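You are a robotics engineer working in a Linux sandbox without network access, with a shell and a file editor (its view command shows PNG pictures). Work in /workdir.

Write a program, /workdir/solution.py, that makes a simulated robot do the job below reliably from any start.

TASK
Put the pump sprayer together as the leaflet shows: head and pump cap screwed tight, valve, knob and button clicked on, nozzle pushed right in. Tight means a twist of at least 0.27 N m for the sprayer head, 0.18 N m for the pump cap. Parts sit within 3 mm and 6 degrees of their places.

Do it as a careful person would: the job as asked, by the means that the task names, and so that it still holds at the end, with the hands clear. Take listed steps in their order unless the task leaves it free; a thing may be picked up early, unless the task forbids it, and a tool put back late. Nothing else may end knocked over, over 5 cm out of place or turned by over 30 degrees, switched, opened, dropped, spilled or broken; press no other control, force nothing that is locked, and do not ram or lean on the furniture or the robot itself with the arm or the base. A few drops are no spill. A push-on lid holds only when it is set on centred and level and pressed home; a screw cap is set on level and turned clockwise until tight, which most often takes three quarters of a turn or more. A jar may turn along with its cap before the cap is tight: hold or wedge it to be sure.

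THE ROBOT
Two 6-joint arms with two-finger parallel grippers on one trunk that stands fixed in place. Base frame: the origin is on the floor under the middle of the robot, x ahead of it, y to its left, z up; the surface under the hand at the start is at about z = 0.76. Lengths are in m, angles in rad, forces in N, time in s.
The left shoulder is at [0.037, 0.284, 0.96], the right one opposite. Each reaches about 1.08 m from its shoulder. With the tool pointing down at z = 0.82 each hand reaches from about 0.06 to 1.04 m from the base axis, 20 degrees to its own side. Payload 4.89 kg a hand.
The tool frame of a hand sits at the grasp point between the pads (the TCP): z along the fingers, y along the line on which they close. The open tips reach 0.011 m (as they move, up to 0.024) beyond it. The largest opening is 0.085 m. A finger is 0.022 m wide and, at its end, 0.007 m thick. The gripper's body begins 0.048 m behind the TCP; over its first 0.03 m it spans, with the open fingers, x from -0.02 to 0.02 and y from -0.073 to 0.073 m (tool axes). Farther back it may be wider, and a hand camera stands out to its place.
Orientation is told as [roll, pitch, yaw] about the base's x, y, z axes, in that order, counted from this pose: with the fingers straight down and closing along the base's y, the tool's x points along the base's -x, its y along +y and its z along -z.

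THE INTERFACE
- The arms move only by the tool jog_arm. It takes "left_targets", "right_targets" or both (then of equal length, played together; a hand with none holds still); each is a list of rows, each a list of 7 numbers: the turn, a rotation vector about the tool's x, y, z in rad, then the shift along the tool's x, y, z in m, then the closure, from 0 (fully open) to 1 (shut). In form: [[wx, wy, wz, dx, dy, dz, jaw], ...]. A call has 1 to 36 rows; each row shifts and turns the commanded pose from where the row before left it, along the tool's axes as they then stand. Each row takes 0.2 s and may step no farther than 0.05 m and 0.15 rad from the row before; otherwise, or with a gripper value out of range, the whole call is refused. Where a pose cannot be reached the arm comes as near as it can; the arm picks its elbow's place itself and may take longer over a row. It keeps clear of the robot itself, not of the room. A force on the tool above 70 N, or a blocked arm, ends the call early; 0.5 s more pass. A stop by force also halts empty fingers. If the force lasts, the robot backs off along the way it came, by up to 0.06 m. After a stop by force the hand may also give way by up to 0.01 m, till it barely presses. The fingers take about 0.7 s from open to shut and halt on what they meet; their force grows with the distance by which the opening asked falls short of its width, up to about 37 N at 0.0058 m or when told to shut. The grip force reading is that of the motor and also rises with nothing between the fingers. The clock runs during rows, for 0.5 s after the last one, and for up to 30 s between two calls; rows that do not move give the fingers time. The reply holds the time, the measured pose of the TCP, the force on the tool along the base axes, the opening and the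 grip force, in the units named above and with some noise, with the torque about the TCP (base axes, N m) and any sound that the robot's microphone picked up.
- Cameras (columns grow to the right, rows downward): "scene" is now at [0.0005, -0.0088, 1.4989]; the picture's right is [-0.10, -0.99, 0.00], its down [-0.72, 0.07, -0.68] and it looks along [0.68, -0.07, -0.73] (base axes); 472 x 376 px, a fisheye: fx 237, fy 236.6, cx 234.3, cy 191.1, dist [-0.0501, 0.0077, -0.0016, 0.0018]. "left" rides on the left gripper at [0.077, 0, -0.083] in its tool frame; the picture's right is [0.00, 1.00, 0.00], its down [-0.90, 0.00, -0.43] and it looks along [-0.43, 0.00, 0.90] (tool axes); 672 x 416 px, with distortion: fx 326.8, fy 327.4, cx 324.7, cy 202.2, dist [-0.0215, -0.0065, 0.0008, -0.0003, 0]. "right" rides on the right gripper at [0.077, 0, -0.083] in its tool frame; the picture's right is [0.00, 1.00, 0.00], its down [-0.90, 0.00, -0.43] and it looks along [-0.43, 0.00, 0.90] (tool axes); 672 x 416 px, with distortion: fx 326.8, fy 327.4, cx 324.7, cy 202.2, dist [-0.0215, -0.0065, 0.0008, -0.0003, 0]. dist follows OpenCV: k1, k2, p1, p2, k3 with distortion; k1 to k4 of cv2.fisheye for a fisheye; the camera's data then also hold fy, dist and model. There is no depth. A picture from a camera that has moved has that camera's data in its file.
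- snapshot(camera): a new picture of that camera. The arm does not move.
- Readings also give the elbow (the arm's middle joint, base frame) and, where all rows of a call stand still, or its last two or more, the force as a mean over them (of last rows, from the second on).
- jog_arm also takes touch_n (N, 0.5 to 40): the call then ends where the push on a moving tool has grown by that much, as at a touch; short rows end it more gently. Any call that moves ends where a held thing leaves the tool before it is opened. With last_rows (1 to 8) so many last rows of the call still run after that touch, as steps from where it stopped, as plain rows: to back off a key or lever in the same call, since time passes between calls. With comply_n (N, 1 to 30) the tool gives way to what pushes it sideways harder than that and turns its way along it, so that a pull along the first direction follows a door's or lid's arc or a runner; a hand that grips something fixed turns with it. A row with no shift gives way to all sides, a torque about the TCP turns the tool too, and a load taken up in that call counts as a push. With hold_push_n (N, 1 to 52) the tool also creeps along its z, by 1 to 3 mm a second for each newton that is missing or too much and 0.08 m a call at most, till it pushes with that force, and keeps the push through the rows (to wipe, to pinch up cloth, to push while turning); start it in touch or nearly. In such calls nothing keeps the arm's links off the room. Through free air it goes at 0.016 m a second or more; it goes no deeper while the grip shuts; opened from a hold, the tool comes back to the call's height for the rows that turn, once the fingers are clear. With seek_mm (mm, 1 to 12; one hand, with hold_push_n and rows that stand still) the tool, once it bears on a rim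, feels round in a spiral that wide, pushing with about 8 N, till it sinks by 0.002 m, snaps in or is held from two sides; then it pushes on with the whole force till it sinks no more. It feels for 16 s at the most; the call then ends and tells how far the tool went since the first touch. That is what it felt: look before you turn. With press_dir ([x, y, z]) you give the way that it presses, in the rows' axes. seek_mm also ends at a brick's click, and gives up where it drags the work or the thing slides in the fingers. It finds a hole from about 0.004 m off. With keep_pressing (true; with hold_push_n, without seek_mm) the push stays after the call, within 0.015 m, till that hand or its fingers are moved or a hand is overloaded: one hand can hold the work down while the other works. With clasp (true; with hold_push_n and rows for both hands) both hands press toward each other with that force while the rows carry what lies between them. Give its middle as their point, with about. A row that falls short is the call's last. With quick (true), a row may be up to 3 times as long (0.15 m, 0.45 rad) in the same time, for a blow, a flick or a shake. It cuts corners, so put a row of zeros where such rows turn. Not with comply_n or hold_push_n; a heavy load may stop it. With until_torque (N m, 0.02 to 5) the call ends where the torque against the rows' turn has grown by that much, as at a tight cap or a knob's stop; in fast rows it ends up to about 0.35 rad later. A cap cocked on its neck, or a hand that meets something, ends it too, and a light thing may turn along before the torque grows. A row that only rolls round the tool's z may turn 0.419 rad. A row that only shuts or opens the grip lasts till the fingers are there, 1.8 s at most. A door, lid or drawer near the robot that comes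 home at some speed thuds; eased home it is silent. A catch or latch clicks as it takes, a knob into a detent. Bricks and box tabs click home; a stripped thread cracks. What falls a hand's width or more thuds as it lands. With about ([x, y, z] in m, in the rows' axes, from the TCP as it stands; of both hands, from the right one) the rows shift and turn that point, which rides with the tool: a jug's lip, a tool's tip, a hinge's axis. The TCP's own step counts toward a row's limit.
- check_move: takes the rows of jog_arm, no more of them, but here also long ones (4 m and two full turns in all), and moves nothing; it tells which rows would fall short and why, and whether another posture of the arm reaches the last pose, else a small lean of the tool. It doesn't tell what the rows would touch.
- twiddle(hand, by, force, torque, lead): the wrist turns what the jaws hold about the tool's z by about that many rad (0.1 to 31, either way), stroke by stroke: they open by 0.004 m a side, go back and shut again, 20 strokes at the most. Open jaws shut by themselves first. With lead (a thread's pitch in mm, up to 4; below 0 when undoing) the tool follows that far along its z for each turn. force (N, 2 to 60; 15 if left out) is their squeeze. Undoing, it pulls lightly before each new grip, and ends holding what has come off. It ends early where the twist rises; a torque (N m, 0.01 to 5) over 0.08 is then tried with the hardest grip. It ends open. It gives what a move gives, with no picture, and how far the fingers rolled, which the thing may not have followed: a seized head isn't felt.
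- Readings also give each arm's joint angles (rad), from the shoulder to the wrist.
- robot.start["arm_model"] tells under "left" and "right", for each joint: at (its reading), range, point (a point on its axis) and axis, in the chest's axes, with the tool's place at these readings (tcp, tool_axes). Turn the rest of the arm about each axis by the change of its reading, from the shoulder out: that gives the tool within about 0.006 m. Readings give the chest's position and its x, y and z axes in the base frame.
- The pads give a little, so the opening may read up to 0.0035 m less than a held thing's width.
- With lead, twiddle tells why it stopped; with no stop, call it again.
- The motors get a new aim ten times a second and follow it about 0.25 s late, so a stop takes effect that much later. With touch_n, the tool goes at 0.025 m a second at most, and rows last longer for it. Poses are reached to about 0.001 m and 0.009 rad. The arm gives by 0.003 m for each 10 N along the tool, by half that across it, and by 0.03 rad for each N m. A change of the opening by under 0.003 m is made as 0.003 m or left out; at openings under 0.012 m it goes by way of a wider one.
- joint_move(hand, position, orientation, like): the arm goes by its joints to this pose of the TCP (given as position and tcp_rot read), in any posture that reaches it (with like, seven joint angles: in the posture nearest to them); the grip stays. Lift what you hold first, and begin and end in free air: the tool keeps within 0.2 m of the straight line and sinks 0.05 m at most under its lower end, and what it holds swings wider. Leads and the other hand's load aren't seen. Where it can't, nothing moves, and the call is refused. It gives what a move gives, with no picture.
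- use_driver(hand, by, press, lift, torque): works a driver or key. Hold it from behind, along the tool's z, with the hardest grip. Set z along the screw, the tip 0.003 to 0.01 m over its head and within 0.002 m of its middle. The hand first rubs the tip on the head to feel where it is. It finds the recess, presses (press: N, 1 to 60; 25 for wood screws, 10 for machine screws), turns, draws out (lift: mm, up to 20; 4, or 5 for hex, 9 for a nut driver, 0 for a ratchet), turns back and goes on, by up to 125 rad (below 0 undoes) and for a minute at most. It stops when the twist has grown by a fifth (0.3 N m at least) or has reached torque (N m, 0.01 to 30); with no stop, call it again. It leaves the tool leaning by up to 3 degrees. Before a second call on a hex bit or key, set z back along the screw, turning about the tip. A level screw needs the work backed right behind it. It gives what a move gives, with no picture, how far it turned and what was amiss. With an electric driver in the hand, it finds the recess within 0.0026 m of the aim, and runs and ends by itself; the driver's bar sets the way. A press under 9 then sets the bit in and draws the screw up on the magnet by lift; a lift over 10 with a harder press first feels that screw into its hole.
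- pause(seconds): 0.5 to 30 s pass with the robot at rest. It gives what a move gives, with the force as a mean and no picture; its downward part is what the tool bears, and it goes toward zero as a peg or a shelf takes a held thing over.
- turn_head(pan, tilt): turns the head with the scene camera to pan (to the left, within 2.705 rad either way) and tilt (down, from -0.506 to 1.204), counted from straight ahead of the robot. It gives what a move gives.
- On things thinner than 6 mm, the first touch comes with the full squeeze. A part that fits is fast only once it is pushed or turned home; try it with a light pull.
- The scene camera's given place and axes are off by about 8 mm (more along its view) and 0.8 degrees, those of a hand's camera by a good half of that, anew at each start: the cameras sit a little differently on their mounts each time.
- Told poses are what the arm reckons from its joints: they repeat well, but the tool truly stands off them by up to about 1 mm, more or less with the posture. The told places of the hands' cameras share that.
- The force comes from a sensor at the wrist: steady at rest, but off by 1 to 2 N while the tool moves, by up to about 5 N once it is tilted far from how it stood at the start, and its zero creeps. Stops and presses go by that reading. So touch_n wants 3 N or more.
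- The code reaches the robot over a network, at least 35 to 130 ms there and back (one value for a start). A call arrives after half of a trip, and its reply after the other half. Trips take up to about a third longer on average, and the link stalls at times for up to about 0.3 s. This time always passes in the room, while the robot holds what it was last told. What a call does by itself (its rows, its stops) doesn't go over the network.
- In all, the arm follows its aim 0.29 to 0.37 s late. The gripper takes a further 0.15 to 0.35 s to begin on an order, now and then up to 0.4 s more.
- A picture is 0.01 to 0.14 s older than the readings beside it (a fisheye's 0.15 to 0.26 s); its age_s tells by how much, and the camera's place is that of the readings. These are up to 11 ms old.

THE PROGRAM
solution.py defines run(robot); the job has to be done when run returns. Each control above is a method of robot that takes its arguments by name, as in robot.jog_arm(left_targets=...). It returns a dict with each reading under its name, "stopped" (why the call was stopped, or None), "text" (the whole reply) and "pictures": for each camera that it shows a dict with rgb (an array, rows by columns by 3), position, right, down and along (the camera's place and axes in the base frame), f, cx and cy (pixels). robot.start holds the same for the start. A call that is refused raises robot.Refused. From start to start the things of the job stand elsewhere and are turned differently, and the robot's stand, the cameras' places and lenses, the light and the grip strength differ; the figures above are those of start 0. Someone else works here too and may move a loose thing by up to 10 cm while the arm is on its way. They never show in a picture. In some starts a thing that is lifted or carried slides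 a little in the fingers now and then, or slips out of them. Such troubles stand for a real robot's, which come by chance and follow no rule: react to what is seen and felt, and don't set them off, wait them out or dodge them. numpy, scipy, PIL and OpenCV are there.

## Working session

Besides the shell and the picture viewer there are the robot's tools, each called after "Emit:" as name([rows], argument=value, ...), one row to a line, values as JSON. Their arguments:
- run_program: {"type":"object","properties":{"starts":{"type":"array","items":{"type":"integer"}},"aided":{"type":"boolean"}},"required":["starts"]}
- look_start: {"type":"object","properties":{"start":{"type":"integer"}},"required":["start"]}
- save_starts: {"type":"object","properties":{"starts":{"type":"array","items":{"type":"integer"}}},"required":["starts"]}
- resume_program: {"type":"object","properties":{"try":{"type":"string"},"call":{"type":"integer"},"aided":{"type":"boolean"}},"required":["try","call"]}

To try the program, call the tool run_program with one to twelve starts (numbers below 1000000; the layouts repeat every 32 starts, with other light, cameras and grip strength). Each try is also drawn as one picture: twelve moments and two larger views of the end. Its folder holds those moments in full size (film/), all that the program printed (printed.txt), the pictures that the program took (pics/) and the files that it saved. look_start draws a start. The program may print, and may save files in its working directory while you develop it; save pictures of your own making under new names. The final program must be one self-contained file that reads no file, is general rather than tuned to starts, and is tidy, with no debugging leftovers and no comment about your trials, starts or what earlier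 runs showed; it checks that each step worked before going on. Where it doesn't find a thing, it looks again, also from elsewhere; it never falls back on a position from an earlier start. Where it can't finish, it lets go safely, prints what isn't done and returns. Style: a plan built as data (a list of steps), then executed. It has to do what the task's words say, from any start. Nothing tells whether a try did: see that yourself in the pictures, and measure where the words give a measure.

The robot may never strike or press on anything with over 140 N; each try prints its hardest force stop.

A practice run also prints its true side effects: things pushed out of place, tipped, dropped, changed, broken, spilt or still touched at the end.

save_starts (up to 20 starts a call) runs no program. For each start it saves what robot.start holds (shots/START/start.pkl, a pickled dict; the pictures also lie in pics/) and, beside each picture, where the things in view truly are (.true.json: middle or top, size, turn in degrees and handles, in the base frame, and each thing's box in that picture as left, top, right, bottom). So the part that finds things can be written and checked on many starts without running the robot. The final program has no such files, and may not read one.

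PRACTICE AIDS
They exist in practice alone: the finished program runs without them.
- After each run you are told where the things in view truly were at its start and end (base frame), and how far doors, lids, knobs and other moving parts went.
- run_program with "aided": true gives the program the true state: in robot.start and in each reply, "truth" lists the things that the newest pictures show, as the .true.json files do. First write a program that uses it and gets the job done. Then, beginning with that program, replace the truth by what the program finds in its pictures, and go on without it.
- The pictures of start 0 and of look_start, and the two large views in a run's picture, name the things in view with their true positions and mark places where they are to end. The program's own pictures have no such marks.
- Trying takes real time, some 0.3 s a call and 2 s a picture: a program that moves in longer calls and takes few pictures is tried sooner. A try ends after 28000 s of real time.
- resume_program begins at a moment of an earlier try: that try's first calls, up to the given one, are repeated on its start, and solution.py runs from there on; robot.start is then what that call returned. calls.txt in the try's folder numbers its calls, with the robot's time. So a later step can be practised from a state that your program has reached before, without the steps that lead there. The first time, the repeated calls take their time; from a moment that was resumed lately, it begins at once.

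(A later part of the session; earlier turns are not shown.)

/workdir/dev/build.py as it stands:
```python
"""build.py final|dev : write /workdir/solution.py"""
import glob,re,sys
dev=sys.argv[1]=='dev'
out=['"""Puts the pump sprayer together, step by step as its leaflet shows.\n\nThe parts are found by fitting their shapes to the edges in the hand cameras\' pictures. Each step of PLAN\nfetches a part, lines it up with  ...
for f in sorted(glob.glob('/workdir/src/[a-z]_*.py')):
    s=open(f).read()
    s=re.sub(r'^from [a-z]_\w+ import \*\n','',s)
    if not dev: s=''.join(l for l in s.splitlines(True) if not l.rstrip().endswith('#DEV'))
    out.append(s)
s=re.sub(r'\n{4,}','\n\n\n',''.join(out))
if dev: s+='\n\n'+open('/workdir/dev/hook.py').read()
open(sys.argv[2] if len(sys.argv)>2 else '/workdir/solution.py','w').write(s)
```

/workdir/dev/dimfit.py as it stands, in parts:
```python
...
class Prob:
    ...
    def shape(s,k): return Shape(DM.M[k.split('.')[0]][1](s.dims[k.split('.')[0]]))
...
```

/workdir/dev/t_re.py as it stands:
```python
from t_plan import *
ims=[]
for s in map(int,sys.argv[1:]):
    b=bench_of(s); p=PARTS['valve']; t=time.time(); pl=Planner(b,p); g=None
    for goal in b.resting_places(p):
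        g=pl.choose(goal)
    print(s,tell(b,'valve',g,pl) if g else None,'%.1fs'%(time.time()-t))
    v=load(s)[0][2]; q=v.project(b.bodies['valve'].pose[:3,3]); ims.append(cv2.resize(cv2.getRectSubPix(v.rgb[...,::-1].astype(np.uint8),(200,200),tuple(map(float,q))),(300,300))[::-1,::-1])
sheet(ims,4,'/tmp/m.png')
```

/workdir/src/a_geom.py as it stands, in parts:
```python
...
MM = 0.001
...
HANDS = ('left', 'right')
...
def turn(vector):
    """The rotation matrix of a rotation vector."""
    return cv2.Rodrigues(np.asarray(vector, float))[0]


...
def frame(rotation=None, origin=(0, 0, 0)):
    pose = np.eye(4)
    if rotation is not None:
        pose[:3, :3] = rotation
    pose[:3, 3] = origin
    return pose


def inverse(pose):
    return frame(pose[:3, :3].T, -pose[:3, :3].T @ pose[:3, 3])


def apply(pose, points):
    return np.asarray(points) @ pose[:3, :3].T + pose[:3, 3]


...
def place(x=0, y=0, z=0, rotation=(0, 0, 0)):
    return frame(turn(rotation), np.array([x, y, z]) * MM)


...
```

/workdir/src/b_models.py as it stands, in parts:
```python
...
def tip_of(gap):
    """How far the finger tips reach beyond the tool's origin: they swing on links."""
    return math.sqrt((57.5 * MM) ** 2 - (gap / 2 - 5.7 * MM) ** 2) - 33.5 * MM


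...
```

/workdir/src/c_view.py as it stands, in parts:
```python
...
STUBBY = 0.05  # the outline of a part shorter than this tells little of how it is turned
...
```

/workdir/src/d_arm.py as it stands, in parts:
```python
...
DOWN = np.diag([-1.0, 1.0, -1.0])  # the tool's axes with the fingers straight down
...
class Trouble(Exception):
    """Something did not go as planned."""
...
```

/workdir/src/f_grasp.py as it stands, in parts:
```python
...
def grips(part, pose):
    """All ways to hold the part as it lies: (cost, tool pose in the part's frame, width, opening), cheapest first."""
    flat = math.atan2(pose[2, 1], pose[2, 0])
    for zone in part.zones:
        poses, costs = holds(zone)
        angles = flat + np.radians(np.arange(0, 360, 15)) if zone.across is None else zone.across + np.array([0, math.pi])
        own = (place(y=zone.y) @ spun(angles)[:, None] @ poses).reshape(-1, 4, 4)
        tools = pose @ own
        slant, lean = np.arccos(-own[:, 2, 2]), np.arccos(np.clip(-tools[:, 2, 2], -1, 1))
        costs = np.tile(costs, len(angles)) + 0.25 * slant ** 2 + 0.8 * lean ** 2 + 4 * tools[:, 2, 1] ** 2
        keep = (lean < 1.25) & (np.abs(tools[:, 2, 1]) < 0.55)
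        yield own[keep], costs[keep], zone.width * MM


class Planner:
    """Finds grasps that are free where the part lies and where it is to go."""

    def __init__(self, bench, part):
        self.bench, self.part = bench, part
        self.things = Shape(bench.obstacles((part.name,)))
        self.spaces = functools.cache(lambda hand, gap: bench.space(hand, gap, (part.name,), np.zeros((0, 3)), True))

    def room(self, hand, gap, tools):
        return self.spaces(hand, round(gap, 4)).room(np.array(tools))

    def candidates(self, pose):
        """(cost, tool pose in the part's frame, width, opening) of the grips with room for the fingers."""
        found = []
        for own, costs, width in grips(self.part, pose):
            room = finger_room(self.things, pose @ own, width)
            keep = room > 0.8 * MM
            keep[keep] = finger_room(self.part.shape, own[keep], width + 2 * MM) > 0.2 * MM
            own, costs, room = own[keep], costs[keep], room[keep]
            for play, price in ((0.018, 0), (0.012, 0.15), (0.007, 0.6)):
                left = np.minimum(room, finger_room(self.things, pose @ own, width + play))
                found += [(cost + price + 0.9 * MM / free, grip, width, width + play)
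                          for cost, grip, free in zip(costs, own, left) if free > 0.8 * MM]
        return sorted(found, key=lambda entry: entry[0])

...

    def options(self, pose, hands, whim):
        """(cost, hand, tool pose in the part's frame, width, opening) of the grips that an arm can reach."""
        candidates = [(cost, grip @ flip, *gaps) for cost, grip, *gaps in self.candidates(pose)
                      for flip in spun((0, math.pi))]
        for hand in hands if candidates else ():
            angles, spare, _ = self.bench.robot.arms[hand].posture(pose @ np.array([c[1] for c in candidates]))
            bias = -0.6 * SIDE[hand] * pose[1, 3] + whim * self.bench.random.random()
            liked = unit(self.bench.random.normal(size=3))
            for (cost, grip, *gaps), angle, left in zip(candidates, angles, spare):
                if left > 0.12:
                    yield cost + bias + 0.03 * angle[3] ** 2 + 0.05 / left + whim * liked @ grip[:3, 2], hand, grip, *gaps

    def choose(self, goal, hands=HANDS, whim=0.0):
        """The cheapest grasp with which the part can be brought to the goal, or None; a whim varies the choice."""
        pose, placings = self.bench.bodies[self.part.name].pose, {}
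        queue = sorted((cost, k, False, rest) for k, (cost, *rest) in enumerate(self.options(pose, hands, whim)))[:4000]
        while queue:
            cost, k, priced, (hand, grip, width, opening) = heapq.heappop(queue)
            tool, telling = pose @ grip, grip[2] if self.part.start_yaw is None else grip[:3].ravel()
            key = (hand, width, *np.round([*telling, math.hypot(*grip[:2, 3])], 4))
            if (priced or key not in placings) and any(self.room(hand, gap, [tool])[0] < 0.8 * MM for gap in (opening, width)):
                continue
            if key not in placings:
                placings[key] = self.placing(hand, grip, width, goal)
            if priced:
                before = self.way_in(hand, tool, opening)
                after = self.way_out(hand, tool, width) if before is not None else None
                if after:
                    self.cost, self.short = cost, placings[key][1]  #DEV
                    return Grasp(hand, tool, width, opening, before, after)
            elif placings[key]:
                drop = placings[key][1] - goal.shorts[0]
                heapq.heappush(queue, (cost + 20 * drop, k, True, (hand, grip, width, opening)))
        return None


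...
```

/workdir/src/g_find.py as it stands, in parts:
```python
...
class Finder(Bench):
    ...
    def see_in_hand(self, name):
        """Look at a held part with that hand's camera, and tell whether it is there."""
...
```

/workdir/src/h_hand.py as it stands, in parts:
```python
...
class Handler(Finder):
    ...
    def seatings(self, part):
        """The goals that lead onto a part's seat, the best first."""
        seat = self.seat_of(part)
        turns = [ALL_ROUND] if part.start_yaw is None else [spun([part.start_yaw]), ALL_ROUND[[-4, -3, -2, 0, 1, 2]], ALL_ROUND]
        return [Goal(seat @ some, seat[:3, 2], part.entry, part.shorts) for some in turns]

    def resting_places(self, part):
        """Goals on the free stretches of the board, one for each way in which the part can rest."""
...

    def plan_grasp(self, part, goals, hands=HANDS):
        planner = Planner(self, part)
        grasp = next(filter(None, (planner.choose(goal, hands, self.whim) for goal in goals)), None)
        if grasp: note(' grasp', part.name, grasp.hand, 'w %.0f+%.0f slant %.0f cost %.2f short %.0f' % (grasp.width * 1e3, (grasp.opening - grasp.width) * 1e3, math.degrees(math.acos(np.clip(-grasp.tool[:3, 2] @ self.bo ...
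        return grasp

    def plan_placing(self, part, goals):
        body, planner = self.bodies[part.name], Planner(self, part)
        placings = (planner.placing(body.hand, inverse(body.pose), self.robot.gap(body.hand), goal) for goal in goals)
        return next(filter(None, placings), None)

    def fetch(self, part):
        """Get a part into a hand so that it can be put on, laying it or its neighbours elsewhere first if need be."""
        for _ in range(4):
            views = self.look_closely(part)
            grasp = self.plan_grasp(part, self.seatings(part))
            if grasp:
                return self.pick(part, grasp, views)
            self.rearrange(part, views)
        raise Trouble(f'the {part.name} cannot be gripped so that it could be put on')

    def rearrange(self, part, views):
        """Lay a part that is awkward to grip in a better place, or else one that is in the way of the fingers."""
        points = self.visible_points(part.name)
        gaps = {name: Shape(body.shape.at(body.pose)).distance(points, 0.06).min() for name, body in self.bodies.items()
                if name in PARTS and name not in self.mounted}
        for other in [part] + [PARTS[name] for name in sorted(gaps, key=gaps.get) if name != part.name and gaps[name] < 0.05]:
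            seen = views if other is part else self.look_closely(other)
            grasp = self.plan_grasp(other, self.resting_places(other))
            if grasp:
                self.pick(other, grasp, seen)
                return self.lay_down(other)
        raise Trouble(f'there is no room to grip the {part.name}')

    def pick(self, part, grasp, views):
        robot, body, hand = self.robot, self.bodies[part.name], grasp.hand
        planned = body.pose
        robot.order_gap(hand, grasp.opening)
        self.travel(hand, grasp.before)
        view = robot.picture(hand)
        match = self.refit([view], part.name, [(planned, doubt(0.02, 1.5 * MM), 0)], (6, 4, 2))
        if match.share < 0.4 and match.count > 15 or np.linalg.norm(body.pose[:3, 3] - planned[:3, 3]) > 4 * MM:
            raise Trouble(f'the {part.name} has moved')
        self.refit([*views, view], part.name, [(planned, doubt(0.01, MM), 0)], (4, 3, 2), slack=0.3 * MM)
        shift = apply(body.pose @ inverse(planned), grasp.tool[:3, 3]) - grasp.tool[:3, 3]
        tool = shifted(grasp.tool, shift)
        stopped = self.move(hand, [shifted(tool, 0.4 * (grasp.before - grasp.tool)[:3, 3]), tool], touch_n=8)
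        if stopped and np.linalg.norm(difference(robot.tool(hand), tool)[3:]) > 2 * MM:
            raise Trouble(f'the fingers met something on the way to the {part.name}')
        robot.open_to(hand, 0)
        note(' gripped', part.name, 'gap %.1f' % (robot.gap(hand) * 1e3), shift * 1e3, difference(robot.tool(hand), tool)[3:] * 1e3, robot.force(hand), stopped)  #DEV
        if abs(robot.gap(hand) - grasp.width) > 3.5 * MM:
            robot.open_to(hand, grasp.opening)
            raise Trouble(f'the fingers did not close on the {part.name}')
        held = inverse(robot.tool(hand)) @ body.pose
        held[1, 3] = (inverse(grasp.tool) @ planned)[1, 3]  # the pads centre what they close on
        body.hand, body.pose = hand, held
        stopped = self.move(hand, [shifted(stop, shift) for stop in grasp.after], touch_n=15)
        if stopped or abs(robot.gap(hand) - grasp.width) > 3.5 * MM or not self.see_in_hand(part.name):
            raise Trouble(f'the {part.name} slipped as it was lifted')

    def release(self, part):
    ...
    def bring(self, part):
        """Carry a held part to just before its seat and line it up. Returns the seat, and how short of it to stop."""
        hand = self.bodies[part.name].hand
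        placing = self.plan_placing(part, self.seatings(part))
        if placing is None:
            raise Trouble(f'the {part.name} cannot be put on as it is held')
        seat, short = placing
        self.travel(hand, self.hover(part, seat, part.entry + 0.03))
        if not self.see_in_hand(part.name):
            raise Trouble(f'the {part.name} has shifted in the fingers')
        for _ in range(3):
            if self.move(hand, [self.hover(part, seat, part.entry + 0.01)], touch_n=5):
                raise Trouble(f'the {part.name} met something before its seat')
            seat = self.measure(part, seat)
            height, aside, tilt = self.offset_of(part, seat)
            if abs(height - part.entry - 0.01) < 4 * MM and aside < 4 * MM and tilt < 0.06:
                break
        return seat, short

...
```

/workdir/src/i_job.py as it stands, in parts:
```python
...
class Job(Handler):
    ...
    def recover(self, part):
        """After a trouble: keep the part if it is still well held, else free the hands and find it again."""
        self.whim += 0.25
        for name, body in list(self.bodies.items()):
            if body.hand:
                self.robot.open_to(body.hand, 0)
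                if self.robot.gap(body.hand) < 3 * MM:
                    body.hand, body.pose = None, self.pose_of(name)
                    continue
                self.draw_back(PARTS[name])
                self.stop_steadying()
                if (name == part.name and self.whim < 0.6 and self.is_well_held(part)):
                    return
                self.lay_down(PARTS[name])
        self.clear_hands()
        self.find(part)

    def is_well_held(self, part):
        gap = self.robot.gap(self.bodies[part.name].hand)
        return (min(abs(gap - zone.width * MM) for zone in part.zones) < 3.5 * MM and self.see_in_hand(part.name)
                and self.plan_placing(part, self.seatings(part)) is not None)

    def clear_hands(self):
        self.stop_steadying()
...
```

View /tmp/m.png

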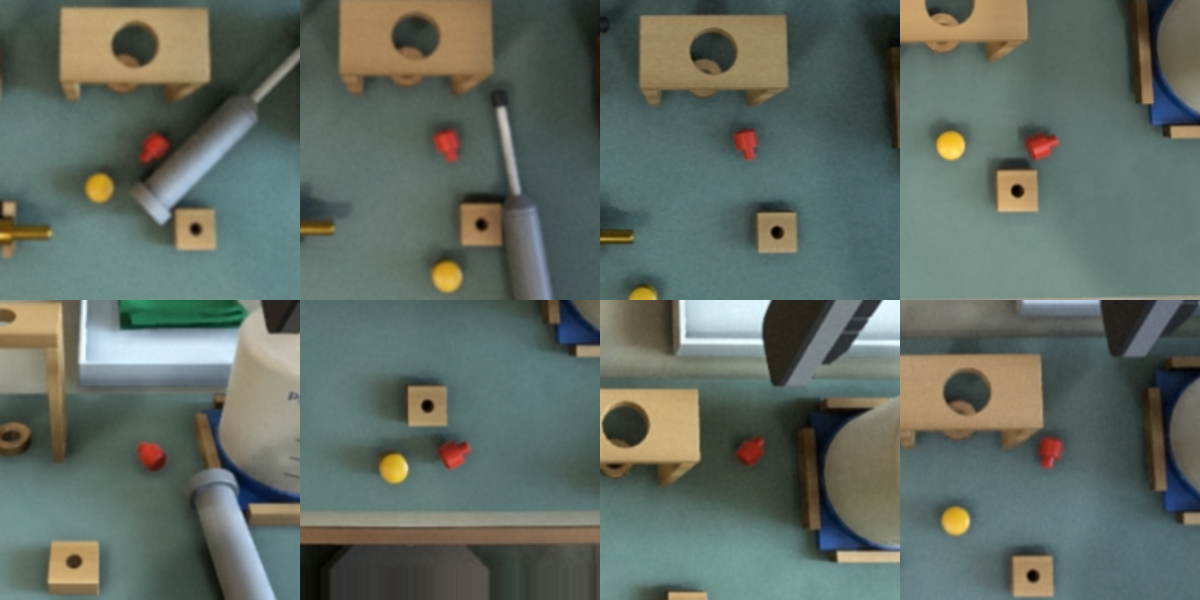

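```bash
cd /workdir && cat > dev/ed.py <<'EOF'
def edit(path,*pairs):
    s=open(path).read()
    for a,b in pairs:
        assert s.count(a)==1,(path,a,s.count(a))
        s=s.replace(a,b)
    open(path,'w').write(s)
EOF
python - <<'EOF'
import sys; sys.path[:0]=['dev']
from ed import edit
edit('src/f_grasp.py',
('''class Planner:
    """Finds grasps that are free where the part lies and where it is to go."""

    def __init__(self, bench, part):
        self.bench, self.part = bench, part
''','''def scoops(part, pose):
    """As grips(), but closing on a small part from any side: good enough to lay it elsewhere."""
    points, middle = apply(pose, part.shape.hull), apply(pose, part.shape.middle)
    for yaw, roll in itertools.product(np.radians(np.arange(0, 180, 15)), (0, -0.25, 0.25)):
        axes = turn(Z * yaw) @ turn(X * roll)
        across = (points - middle) @ axes[:, 1]
        width, choices = round(np.ptp(across), 3), list(itertools.product(np.arange(-0.9, 1, 0.3), (-5, 0, 5), (3, 5, 8)))
        tools = [frame(axes @ turn(Y * lean) @ DOWN, middle) @ place(side, (across.min() + across.max()) / 2 / MM, depth)
                 for lean, side, depth in choices]
        costs = [lean ** 2 + 4 * roll ** 2 + 0.03 * abs(side) + 1 / depth + 60 * width for lean, side, depth in choices]
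        yield inverse(pose) @ np.array(tools) @ frame(origin=-Z * tip_of(width)), np.array(costs), width


class Planner:
    """Finds grasps that are free where the part lies and where it is to go."""

    def __init__(self, bench, part, ways=grips):
        self.bench, self.part, self.ways = bench, part, ways
'''),
("in grips(self.part, pose):","in self.ways(self.part, pose):"),
('''    """All ways to hold the part as it lies: (cost, tool pose in the part's frame, width, opening), cheapest first."""''',
'''    """The ways to hold the part as it lies, zone by zone: (tool poses in the part's frame, their costs, width)."""'''))
edit('src/h_hand.py',
('''    def plan_grasp(self, part, goals, hands=HANDS):
        planner = Planner(self, part)
        grasp = next(filter(None, (planner.choose(goal, hands, self.whim) for goal in goals)), None)
''','''    def plan_grasp(self, part, goals, ways=grips):
        planner = Planner(self, part, ways)
        grasp = next(filter(None, (planner.choose(goal, self.whim) for goal in goals)), None)
'''),
('''                return self.pick(part, grasp, views)
''','''                self.pick(part, grasp, views)
                if not self.is_well_held(part):
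                    raise Trouble(f'the {part.name} has slipped in the fingers')
                return
'''),
('''            grasp = self.plan_grasp(other, self.resting_places(other))
            if grasp:
                self.pick(other, grasp, seen)
''','''            grasp = self.plan_grasp(other, self.resting_places(other))
            if not grasp and other.shape.length < STUBBY:
                grasp = self.plan_grasp(other, self.resting_places(other), scoops)
            if grasp:
                self.pick(other, grasp, seen)
'''),
("        if abs(robot.gap(hand) - grasp.width) > 3.5 * MM:\n            robot.open_to","        if not 0.5 * grasp.width < robot.gap(hand) < grasp.width + 3.5 * MM:\n            robot.open_to"),
('''        if stopped or abs(robot.gap(hand) - grasp.width) > 3.5 * MM or not self.see_in_hand(part.name):
            raise Trouble(f'the {part.name} slipped as it was lifted')
''','''        if stopped or robot.gap(hand) < 3 * MM:
            raise Trouble(f'the {part.name} did not come up with the hand')

    def is_well_held(self, part):
        gap = self.robot.gap(self.bodies[part.name].hand)
        return min(abs(gap - zone.width * MM) for zone in part.zones) < 3.5 * MM and self.see_in_hand(part.name)
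'''),
("        if not self.see_in_hand(part.name):\n","        if not self.is_well_held(part):\n"))
edit('src/i_job.py',
("                if (name == part.name and self.whim < 0.6 and self.is_well_held(part)):\n",
 "                if (name == part.name and self.whim < 0.6 and self.is_well_held(part)\n                        and self.plan_placing(part, self.seatings(part))):\n"),
('''    def is_well_held(self, part):
        gap = self.robot.gap(self.bodies[part.name].hand)
        return (min(abs(gap - zone.width * MM) for zone in part.zones) < 3.5 * MM and self.see_in_hand(part.name)
                and self.plan_placing(part, self.seatings(part)) is not None)

''',''))
edit('src/f_grasp.py',("def options(self, pose, hands, whim)","def options(self, pose, whim)"),("for hand in hands if candidates","for hand in HANDS if candidates"),
("def choose(self, goal, hands=HANDS, whim=0.0)","def choose(self, goal, whim=0.0)"),("self.options(pose, hands, whim)","self.options(pose, whim)"))
edit('dev/t_re.py',("pl=Planner(b,p)","pl=Planner(b,p,scoops)"))
EOF
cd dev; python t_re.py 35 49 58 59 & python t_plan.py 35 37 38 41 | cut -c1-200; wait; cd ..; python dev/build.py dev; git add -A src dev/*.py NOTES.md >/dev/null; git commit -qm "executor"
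```

```text
35 None 0.5s
49 l w22+18 b85 c2.0  0.7s
58 l w22+18 b84 c1.9  0.4s
59 l w19+12 b107 c2.1  0.4s
35 | val NONE 0s | hea r w17+18 b45 c2.8 | bar l w24+18 b60 c2.6 s38 | rod l w8+18 b0 c0.5 | cap r w43+18 b0 c0.7 | kno r w42+18 b0 c0.9 | but l w19+18 b0 c1.3 | noz l w16+18 b60 c2.1  11s
37 | val l w16+18 b90 c2.6 | hea2 r w59+18 b75 c1.5 | bar l w24+18 b75 c2.0 s28 | rod l w8+18 b0 c0.5 | cap l w43+18 b0 c0.8 | kno r w42+18 b15 c1.0 | but l w19+18 b0 c1.2 | noz l w16+18 b60 c2.0  11s
38 | val NONE 1s | hea1 r w59+18 b75 c1.5 | bar l w24+18 b90 c1.7 s28 | rod l w8+18 b0 c0.5 | cap r w43+18 b0 c0.7 | kno r w42+18 b0 c0.9 | but l w19+18 b0 c1.2 | noz l w16+18 b60 c2.1  8s
41 | val l w16+12 b90 c2.1 | hea2 r w59+18 b75 c1.4 | bar l w24+18 b90 c2.1 s28 | rod l w8+18 b15 c0.6 | cap r w43+18 b0 c0.7 | kno r w42+18 b0 c0.8 | but l w19+18 b15 c1.6 | noz l w16+18 b60 c2.1  11bash: git: command not found
bash: git: command not found
```

```bash
cd /workdir; ls; wc -l src/*.py dev/*.py solution.py
```

```text
dev
pics
runs
shots
solution.py
src
src_old
start0
   283 src/a_geom.py
   107 src/b_models.py
   331 src/c_view.py
   213 src/d_arm.py
   213 src/e_bench.py
   235 src/f_grasp.py
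   189 src/g_find.py
   213 src/h_hand.py
   264 src/i_job.py
    12 dev/build.py
    35 dev/ck.py
    39 dev/data.py
   118 dev/dimfit.py
    38 dev/dimfit_models.py
     6 dev/ed.py
    31 dev/exp.py
     5 dev/flip.py
    17 dev/grip_rect.py
    35 dev/hook.py
    38 dev/mlib.py
    19 dev/mont.py
    44 dev/old_view.py
    33 dev/rec.py
    12 dev/refit.py
    28 dev/refit2.py
    27 dev/refit3.py
    13 dev/t_cal.py
    29 dev/t_col.py
    33 dev/t_find.py
    19 dev/t_g.py
    14 dev/t_ik.py
    14 dev/t_ortho.py
    24 dev/t_plan.py
     9 dev/t_re.py
    21 dev/t_why.py
    25 dev/tab.py
    14 dev/zoom.py
  2082 solution.py
  4882 total
```

```bash
cd /workdir; cat src/a_geom.py src/b_models.py
```

```text
import functools
import heapq
import itertools
import math
import re
from dataclasses import dataclass, field, replace

import cv2
import numpy as np
from scipy.linalg import block_diag
from scipy.spatial.transform import Rotation

MM = 0.001
QUARTER = math.pi / 2
X, Y, Z = np.eye(3)
HANDS = ('left', 'right')


# ---------------------------------------------------------------- frames

def unit(v):
    return v / np.maximum(np.linalg.norm(v, axis=-1, keepdims=True), 1e-12)


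def turn(vector):
    """The rotation matrix of a rotation vector."""
    return cv2.Rodrigues(np.asarray(vector, float))[0]


def turn_of(matrix):
    """The rotation vector of a rotation matrix."""
    return Rotation.from_matrix(matrix).as_rotvec()


def frame(rotation=None, origin=(0, 0, 0)):
    pose = np.eye(4)
    if rotation is not None:
        pose[:3, :3] = rotation
    pose[:3, 3] = origin
    return pose


def inverse(pose):
    return frame(pose[:3, :3].T, -pose[:3, :3].T @ pose[:3, 3])


def apply(pose, points):
    return np.asarray(points) @ pose[:3, :3].T + pose[:3, 3]


def shifted(pose, by):
    return frame(pose[:3, :3], pose[:3, 3] + by)


def nudged(pose, step):
    """The pose turned about its origin by step[:3] and shifted by step[3:], in the outer axes."""
    return frame(turn(step[:3]) @ pose[:3, :3], pose[:3, 3] + step[3:])


def difference(a, b):
    """The step with which nudged() takes b to a."""
    return np.r_[turn_of(a[:3, :3] @ b[:3, :3].T), a[:3, 3] - b[:3, 3]]


def swing(a, b):
    """The least rotation that takes direction a to direction b."""
    axis = np.cross(a, b)
    return turn(unit(axis) * math.atan2(np.linalg.norm(axis), a @ b))


def spun(angles):
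    """Frames turned about z."""
    return np.array([frame(turn(Z * angle)) for angle in angles])


def aligned(pose, direction, pivot=(0, 0, 0)):
    """The pose turned about a point of its own until its z has that direction."""
    axes = swing(pose[:3, 2], unit(direction + 1e-6)) @ pose[:3, :3]
    return frame(axes, apply(pose, pivot) - axes @ pivot)


def doubt(turns, shifts, lever=(0, 0, 0), axes=np.eye(3)):
    """The covariance of a pose that may be off by so much along these axes, turning about a point `lever` short of it."""
    mix = np.block([[axes, 0 * axes], [np.cross(axes.T, lever).T, axes]])
    return mix @ np.diag(np.square(np.r_[np.ones(3) * turns, np.ones(3) * shifts])) @ mix.T


# ---------------------------------------------------------------- shapes

@dataclass
class Solid:
    """A box (half sizes x, y, z) or a cone along its z (lower radius, upper radius, half height).

    A marked solid is only a line to be seen: it hides nothing and is in nobody's way.
    """
    is_box: bool
    pose: np.ndarray
    size: tuple
    marked: bool = False


def box(x, y, z, at=np.eye(4), marked=False):
    """A box from its three spans in mm."""
    spans = np.array([x, y, z]) * MM
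    return [Solid(True, at @ frame(origin=spans.mean(1)), np.abs(spans[:, 1] - spans[:, 0]) / 2, marked)]


def beam(start, end, radius):
    """A round bar between two points."""
    way = end - start
    return [Solid(False, frame(swing(Z, unit(way + 1e-9)), start + way / 2), (radius, radius, np.linalg.norm(way) / 2))]


def lathe(*profile, at=np.eye(4)):
    """A turned body from its outline, given as (height, radius) in mm."""
    outline = np.array(profile) * MM
    return [Solid(False, at @ frame(origin=Z * (a[0] + b[0]) / 2), (a[1], b[1], (b[0] - a[0]) / 2))
            for a, b in zip(outline, outline[1:]) if b[0] > a[0]]


def hole(height, radius, at=np.eye(4)):
    """The mouth of a bore: a disc whose rim shows as an edge inside the outline."""
    return [Solid(False, at @ frame(origin=Z * height * MM), (radius * MM, radius * MM, 1e-5), True)]


def place(x=0, y=0, z=0, rotation=(0, 0, 0)):
    return frame(turn(rotation), np.array([x, y, z]) * MM)


class Shape:
    """A union of solids that rays can be cast at and distances be measured to."""

    def __init__(self, solids):
        self.solids = solids
        self.is_box = np.array([s.is_box for s in solids], bool)
        self.marked = np.array([s.marked for s in solids], bool)
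        self.size = np.array([s.size for s in solids], float).reshape(-1, 3)
        poses = np.array([s.pose for s in solids]).reshape(-1, 4, 4)
        self.axes, self.centre = poses[:, :3, :3], poses[:, :3, 3]
        widest = self.size[:, :2].max(1)
        self.bound = np.where(self.is_box, np.linalg.norm(self.size, axis=1), np.hypot(widest, self.size[:, 2]))
        half = np.where(self.is_box[:, None], self.size, np.c_[widest, widest, self.size[:, 2]])
        self.extent = np.einsum('nij,nj->ni', np.abs(self.axes), half)
        self._creases = {}

    def hull(self):
        """Some points on the surface, enough to tell the shape's bulk."""
        return self.skin(4 * MM)

    @property
    def middle(self):
        return (self.hull.min(0) + self.hull.max(0)) / 2

    @property
    def length(self):
        return np.ptp(self.hull, axis=0).max()

    def at(self, pose):
        return [Solid(s.is_box, pose @ s.pose, s.size, s.marked) for s in self.solids]

    def local(self, index, vectors):
        return np.einsum('nij,ni->nj', self.axes[index], vectors)

    def outer(self, index, vectors):
        return np.einsum('nij,nj->ni', self.axes[index], vectors)

    def cast(self, eye, rays, shrink=0.0):
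        """How far each unit ray goes before it meets the shape (inf if it misses)."""
        to = self.centre - eye
        along = rays @ to.T
        ray, index = np.nonzero((np.sum(to * to, 1) - along ** 2 < self.bound ** 2)
                                & (along > -self.bound) & ~self.marked)
        start, way = self.local(index, -to[index]), self.local(index, rays[ray])
        way = np.where(np.abs(way) < 1e-9, 1e-9, way)
        size, is_box = self.size[index] - shrink, self.is_box[index]
        half = np.where(is_box[:, None], size, np.c_[np.ones((len(size), 2)), self.size[index, 2]])
        a, b = (-half - start) / way, (half - start) / way
        enter, leave = np.minimum(a, b).max(1), np.maximum(a, b).min(1)
        slope = (size[:, 1] - size[:, 0]) / (2 * half[:, 2])
        radius = size[:, :2].mean(1) + slope * start[:, 2]
        growth = slope * way[:, 2]
        qa = way[:, 0] ** 2 + way[:, 1] ** 2 - growth ** 2
        qa = np.where(np.abs(qa) < 1e-12, 1e-12, qa)
        qb = start[:, 0] * way[:, 0] + start[:, 1] * way[:, 1] - radius * growth
        square = qb ** 2 - qa * (start[:, 0] ** 2 + start[:, 1] ** 2 - radius ** 2)
        root = np.sqrt(np.maximum(square, 0))
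        first, second = (-qb - root) / qa, (-qb + root) / qa
        first = np.where((qa < 0) & (growth < 0), -np.inf, first)
        second = np.where((qa < 0) & (growth > 0), np.inf, second)
        enter = np.where(is_box, enter, np.maximum(enter, first))
        leave = np.where(is_box, leave, np.minimum(leave, second))
        met = (enter < leave) & (leave > 0) & (is_box | (square > 0))
        reach = np.full(len(rays), np.inf)
        np.minimum.at(reach, ray[met], enter[met])
        return reach

    def distance(self, points, most=0.05):
        """The signed distance of each point from the shape, cut off at `most`."""
        gap = np.full(len(points), most)
        near = np.nonzero(np.all((self.centre + self.extent + most > points.min(0))
                                 & (self.centre - self.extent - most < points.max(0)), 1) & ~self.marked)[0]
        inside = np.ones((len(points), len(near)), bool)
        for k in range(3):
            inside &= np.abs(points[:, k, None] - self.centre[near, k]) < self.extent[near, k] + most
        point, index = np.nonzero(inside)
        index = near[index]
        p, size = self.local(index, points[point] - self.centre[index]), self.size[index]
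        over = np.abs(p) - size
        cone = ~self.is_box[index]
        slope = (size[cone, 1] - size[cone, 0]) / (2 * size[cone, 2])
        radius = size[cone, :2].mean(1) + slope * np.clip(p[cone, 2], -size[cone, 2], size[cone, 2])
        over[cone, 0] = (np.hypot(p[cone, 0], p[cone, 1]) - radius) / np.hypot(1, slope)
        over[cone, 1] = -1
        np.minimum.at(gap, point, np.linalg.norm(np.maximum(over, 0), axis=1) + np.minimum(over.max(1), 0))
        return gap

    def surface(self, index, spots):
        """Points from their solids' own coordinates: -1..1 on a box; cosine, sine, -1..1 on a cone."""
        size = self.size[index]
        radius = size[:, :2].mean(1) + spots[:, 2] * (size[:, 1] - size[:, 0]) / 2
        scale = np.where(self.is_box[index, None], size, np.c_[radius, radius, size[:, 2]])
        return self.centre[index] + self.outer(index, spots * scale)

    def creases(self, spacing):
        """Spots along the boxes' edges and the cones' rims: (solid, spot, tangent)."""
        if spacing not in self._creases:
            rows = []
            for i, solid in enumerate(self.solids):
                if solid.is_box:
                    for k in range(3):
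                        for s in spread(2 * solid.size[k] / spacing, 60) if solid.size[k] else ():
                            rows += [(i, *np.roll((s, a, b), k), *np.eye(3)[k]) for a in (-1, 1) for b in (-1, 1)
                                     if not solid.marked or np.roll((s, a, b), k)[2] > 0]
                    continue
                for end in (1,) if solid.marked else (-1, 1):
                    for a in math.pi * spread(max(12, 2 * math.pi * solid.size[end > 0] / spacing), 80):
                        rows.append((i, math.cos(a), math.sin(a), end, -math.sin(a), math.cos(a), 0))
            rows = np.array(rows)
            self._creases[spacing] = rows[:, 0].astype(int), rows[:, 1:4], rows[:, 4:]
        return self._creases[spacing]

    def skin(self, spacing):
        """Points spread over the solids' surfaces."""
        rows = []
        for i in np.nonzero(~self.marked)[0]:
            steps = [np.linspace(-1, 1, 1 + math.ceil(2 * half / spacing)) for half in self.size[i]]
            if self.is_box[i]:
                rows += [(i, *spot) for spot in itertools.product(*steps) if max(np.abs(spot)) == 1]
            else:
                around = math.pi * spread(max(8, 2 * math.pi * max(self.size[i, :2]) / spacing), 48)
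                rows += [(i, math.cos(a), math.sin(a), h) for a in around for h in steps[2]]
        rows = np.array(rows)
        return self.surface(rows[:, 0].astype(int), rows[:, 1:])

    def limbs(self, eye, spacing):
        """Spots along the lines where the cones curve away from the eye: (solid, spot, tangent)."""
        rows = []
        for i in np.nonzero(~self.is_box & ~self.marked)[0]:
            (low, high, half), e = self.size[i], (eye - self.centre[i]) @ self.axes[i]
            slope = (high - low) / (2 * half)
            cosine = ((low + high) / 2 + slope * e[2]) / max(math.hypot(e[0], e[1]), 1e-9)
            if abs(cosine) < 1:
                for a in math.atan2(e[1], e[0]) + np.array([-1, 1]) * math.acos(cosine):
                    c, s = math.cos(a), math.sin(a)
                    rows += [(i, c, s, h, slope * c, slope * s, 1) for h in spread(2 * half / spacing, 60)]
        rows = np.array(rows).reshape(-1, 7)
        return rows[:, 0].astype(int), rows[:, 1:4], unit(rows[:, 4:])


def spread(count, most):
    """About `count` values, evenly spread within -1..1."""
    count = int(np.clip(round(count), 1, most))
    return (np.arange(count) + 0.5) * 2 / count - 1


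def scattered(points, count):
    """So many of the points, as far from each other as can be."""
    chosen, gaps = [0], np.full(len(points), np.inf)
    for _ in range(count - 1):
        gaps = np.minimum(gaps, np.sum((points - points[chosen[-1]]) ** 2, 1))
        chosen.append(int(gaps.argmax()))
    return points[chosen]
from a_geom import *


# ---------------------------------------------------------------- the things, measured in mm

def sides(make):
    """What `make` gives for both signs."""
    return make(-1) + make(1)


# The work board: origin in the middle of its top, x away from the robot, y along it.
BOARD_HEIGHT = 0.768
TANK_PLACE, POST_PLACE = place(45.3), place(56, -210.4)
ROD_PLACE, NOZZLE_PLACE = place(60.2, 310), place(-51.3, 276, 18.1, (-QUARTER, 0, 0))
GANTRY, VALVE_BLOCK = place(60.1, 200), place(-49.8, 149.9)
BOARD = Shape(
    box((-125, 125), (-380, 380), (0, 0), marked=True)
    + lathe((0, 24.3), (50, 24.3), at=POST_PLACE)
    + sides(lambda s: box((s * 52.8, s * 60.8), (-42, 42), (0, 12.3), TANK_PLACE)
            + box((-42, 42), (s * 52.8, s * 60.8), (0, 12.3), TANK_PLACE)
            + box((-19.8, 19.8), (s * 32.1, s * 39.9), (0, 95.5), GANTRY))
    + box((-19.8, 19.8), (-39.9, 39.9), (95.5, 105.4), GANTRY) + hole(105.4, 12.8, GANTRY)
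    + lathe((0, 13.7), (10.3, 13.7), at=GANTRY)
    + box((-13.5, 13.5), (-13.5, 13.5), (0, 12.1), VALVE_BLOCK) + hole(12.1, 4.5, VALVE_BLOCK)
    + box((-19.3, 19.3), (-19.3, 19.3), (0, 22.3), ROD_PLACE) + hole(22.3, 10.3, ROD_PLACE)
    + [solid for y in (279.8, 302.8)
       for solid in box((-18, 18), (-3, 3), (0, 10), place(-49.8, y))
       + sides(lambda s: box((s * 9.7, s * 18), (-3, 3), (10, 17.5), place(-49.8, y)))])

# What carries the parts, and what the arms keep away from, in the board's frame.
GROUND = Shape(box((-125, 125), (-380, 380), (-20, 0)) + box((-150, 560), (-600, 600), (-60, -8)))
ROOM = Shape(box((143, 515), (-130, 155), (-8, 17))          # tray
             + box((130, 143), (-130, -120), (-8, 17))
             + box((380, 520), (10, 140), (0, 260))          # spray bottle
             + box((430, 600), (220, 440), (0, 320))         # vase
             + box((490, 700), (-900, 700), (-100, 1500))    # curtain
             + box((-70, 700), (600, 1000), (-700, 1500)))   # wardrobe

# The leaflet's easel: origin in the middle of its front foot.
LEAFLET = Shape(box((0, 3), (-210, 210), (0, 292), place(rotation=(0, 0.436, 0))))
EASEL = Shape(box((0, 60), (-215, 215), (0, 297), place(-2, rotation=(0, 0.436, 0))))

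BOSS = place(-40)
TANK = Shape(box((-51.3, 51.3), (-51.3, 51.3), (0, 5.2))
             + lathe((5.2, 50.2), (95.5, 50.2), (98.6, 49.6), (114, 24.7), (145.4, 24.7)) + hole(145.4, 21.2)
             + lathe((100, 7.9), (117.4, 7.9), at=BOSS) + hole(117.4, 4.2, BOSS))

# A part's z is the axis on which it is put on, and points out of its seat.
SPOUT, PIN = place(z=28.9, rotation=(-QUARTER, 0, 0)), place(y=-55.1)
VALVE = Shape(lathe((-8.2, 3.2), (-7.2, 4), (0, 4), (0, 7.9), (10.8, 7.9), (12.8, 6.1)))
HEAD = Shape(lathe((0, 29.3), (15.8, 29.3), (15.8, 26.8), (39.2, 26.8), (39.2, 16.5), (50.5, 16.5)) + hole(50.5, 12.3)
             + lathe((20, 8.7), (55.7, 8.7), at=SPOUT) + hole(55.7, 5, SPOUT)
             + box((-9.5, 9.5), (-79.7, -20), (20.5, 36.6)) + box((-8.8, 8.8), (-80, -62.5), (-42, 20.5))
             + lathe((36.6, 2.8), (45, 2.8), at=PIN))
BARREL = Shape(lathe((-178.2, 5.8), (-169.7, 5.8), (-169.7, 3.1), (-108.5, 3.1), (-108.5, 3.8), (-99, 12.1),
                     (-9.5, 12.1), (-9.5, 16), (0, 16)) + hole(0, 12.2))
ROD = Shape(lathe((0, 9.5), (8, 9.5), (8, 3.9), (135, 3.9)))
CAP = Shape(lathe((0, 21.3), (23.8, 21.3)) + hole(23.8, 4.5) + hole(0, 17.3))
KNOB = Shape(lathe((0, 8.5), (10.5, 8.5), (10.5, 13.3), (15.1, 21), (25, 21), (30, 15.2)) + hole(0, 4.3))
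BUTTON = Shape(lathe((0, 9.5), (13.2, 9.5), (14.7, 6)) + hole(0, 3.2))
NOZZLE = Shape(lathe((-25.9, 3.8), (-24.9, 4.8), (0, 4.8), (0, 8), (29.7, 8), (39, 2.9)))


# ---------------------------------------------------------------- the gripper, in the tool's frame

FULL_GAP = 0.085
CAMERA = frame(np.array([[0, -0.9027, -0.4303], [1, 0, 0], [0, -0.4303, 0.9027]]), (0.077, 0, -0.083))
PAD_LENGTH, PAD_WIDTH = 37.5 * MM, 22 * MM


def tip_of(gap):
    """How far the finger tips reach beyond the tool's origin: they swing on links."""
    return math.sqrt((57.5 * MM) ** 2 - (gap / 2 - 5.7 * MM) ** 2) - 33.5 * MM


def link(start, end, width, thickness):
    """A flat link between two (y, z) points."""
    angle = math.atan2(end[0] - start[0], end[1] - start[1])
    return box((-width / 2, width / 2), (-thickness / 2, thickness / 2), (-5, math.dist(start, end) + 5),
               place(0, *start, (-angle, 0, 0)))


@functools.cache
def gripper(gap_mm):
    """The shapes of the fingers and of the rest of the hand, at this opening."""
    half, tip = gap_mm / 2, tip_of(gap_mm * MM) / MM
    fingers = sides(lambda s: box((-11, 11), (s * half, s * (half + 7.5)), (tip - 37.5, tip))
                    + box((-11, 11), (s * (half + 7.5), s * (half + 13.5)), (tip - 37.5, tip - 5.5)))
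    elbow = (56 + half * 0.15, -66 - half * 0.48)
    rest = sides(lambda s: box((-15, 15), (s * half, s * (half + 30)), (tip - 54, tip - 41))
                 + link((s * 13.2, -77.5), (s * (half + 7.5), tip - 44.5), 39, 12)
                 + link((s * elbow[0], elbow[1]), (s * (half + 24), tip - 49), 30, 14)
                 + link((s * 30, -84), (s * elbow[0], elbow[1]), 20, 14))
    rest += (box((-19, 19), (-24, 24), (-102, -49)) + box((-19, 19), (-40, 40), (-102, -66))
             + lathe((-205, 38), (-101, 38)) + box((-57, -35), (-16, 16), (-122, -82))
             + box((-21, 21), (-19, 19), (-26, -2), CAMERA) + box((35, 72), (-10, 10), (-126, -103)))
    return Shape(fingers), Shape(rest)


@functools.cache
def hand_points(gap_mm):
    """Points on the hand, and the berth that each needs."""
    fingers, rest = gripper(gap_mm)
    near, far = fingers.skin(5.6 * MM), rest.skin(14 * MM)
    near, far = near[fingers.distance(near) > -1e-4], far[rest.distance(far) > -1e-3]
    far = far[np.unique(np.round(far / (9 * MM)), axis=0, return_index=True)[1]]
    return np.vstack([near, far]), np.r_[np.zeros(len(near)), np.where(far[:, 2] > -0.06, 3 * MM, 6 * MM)]
```

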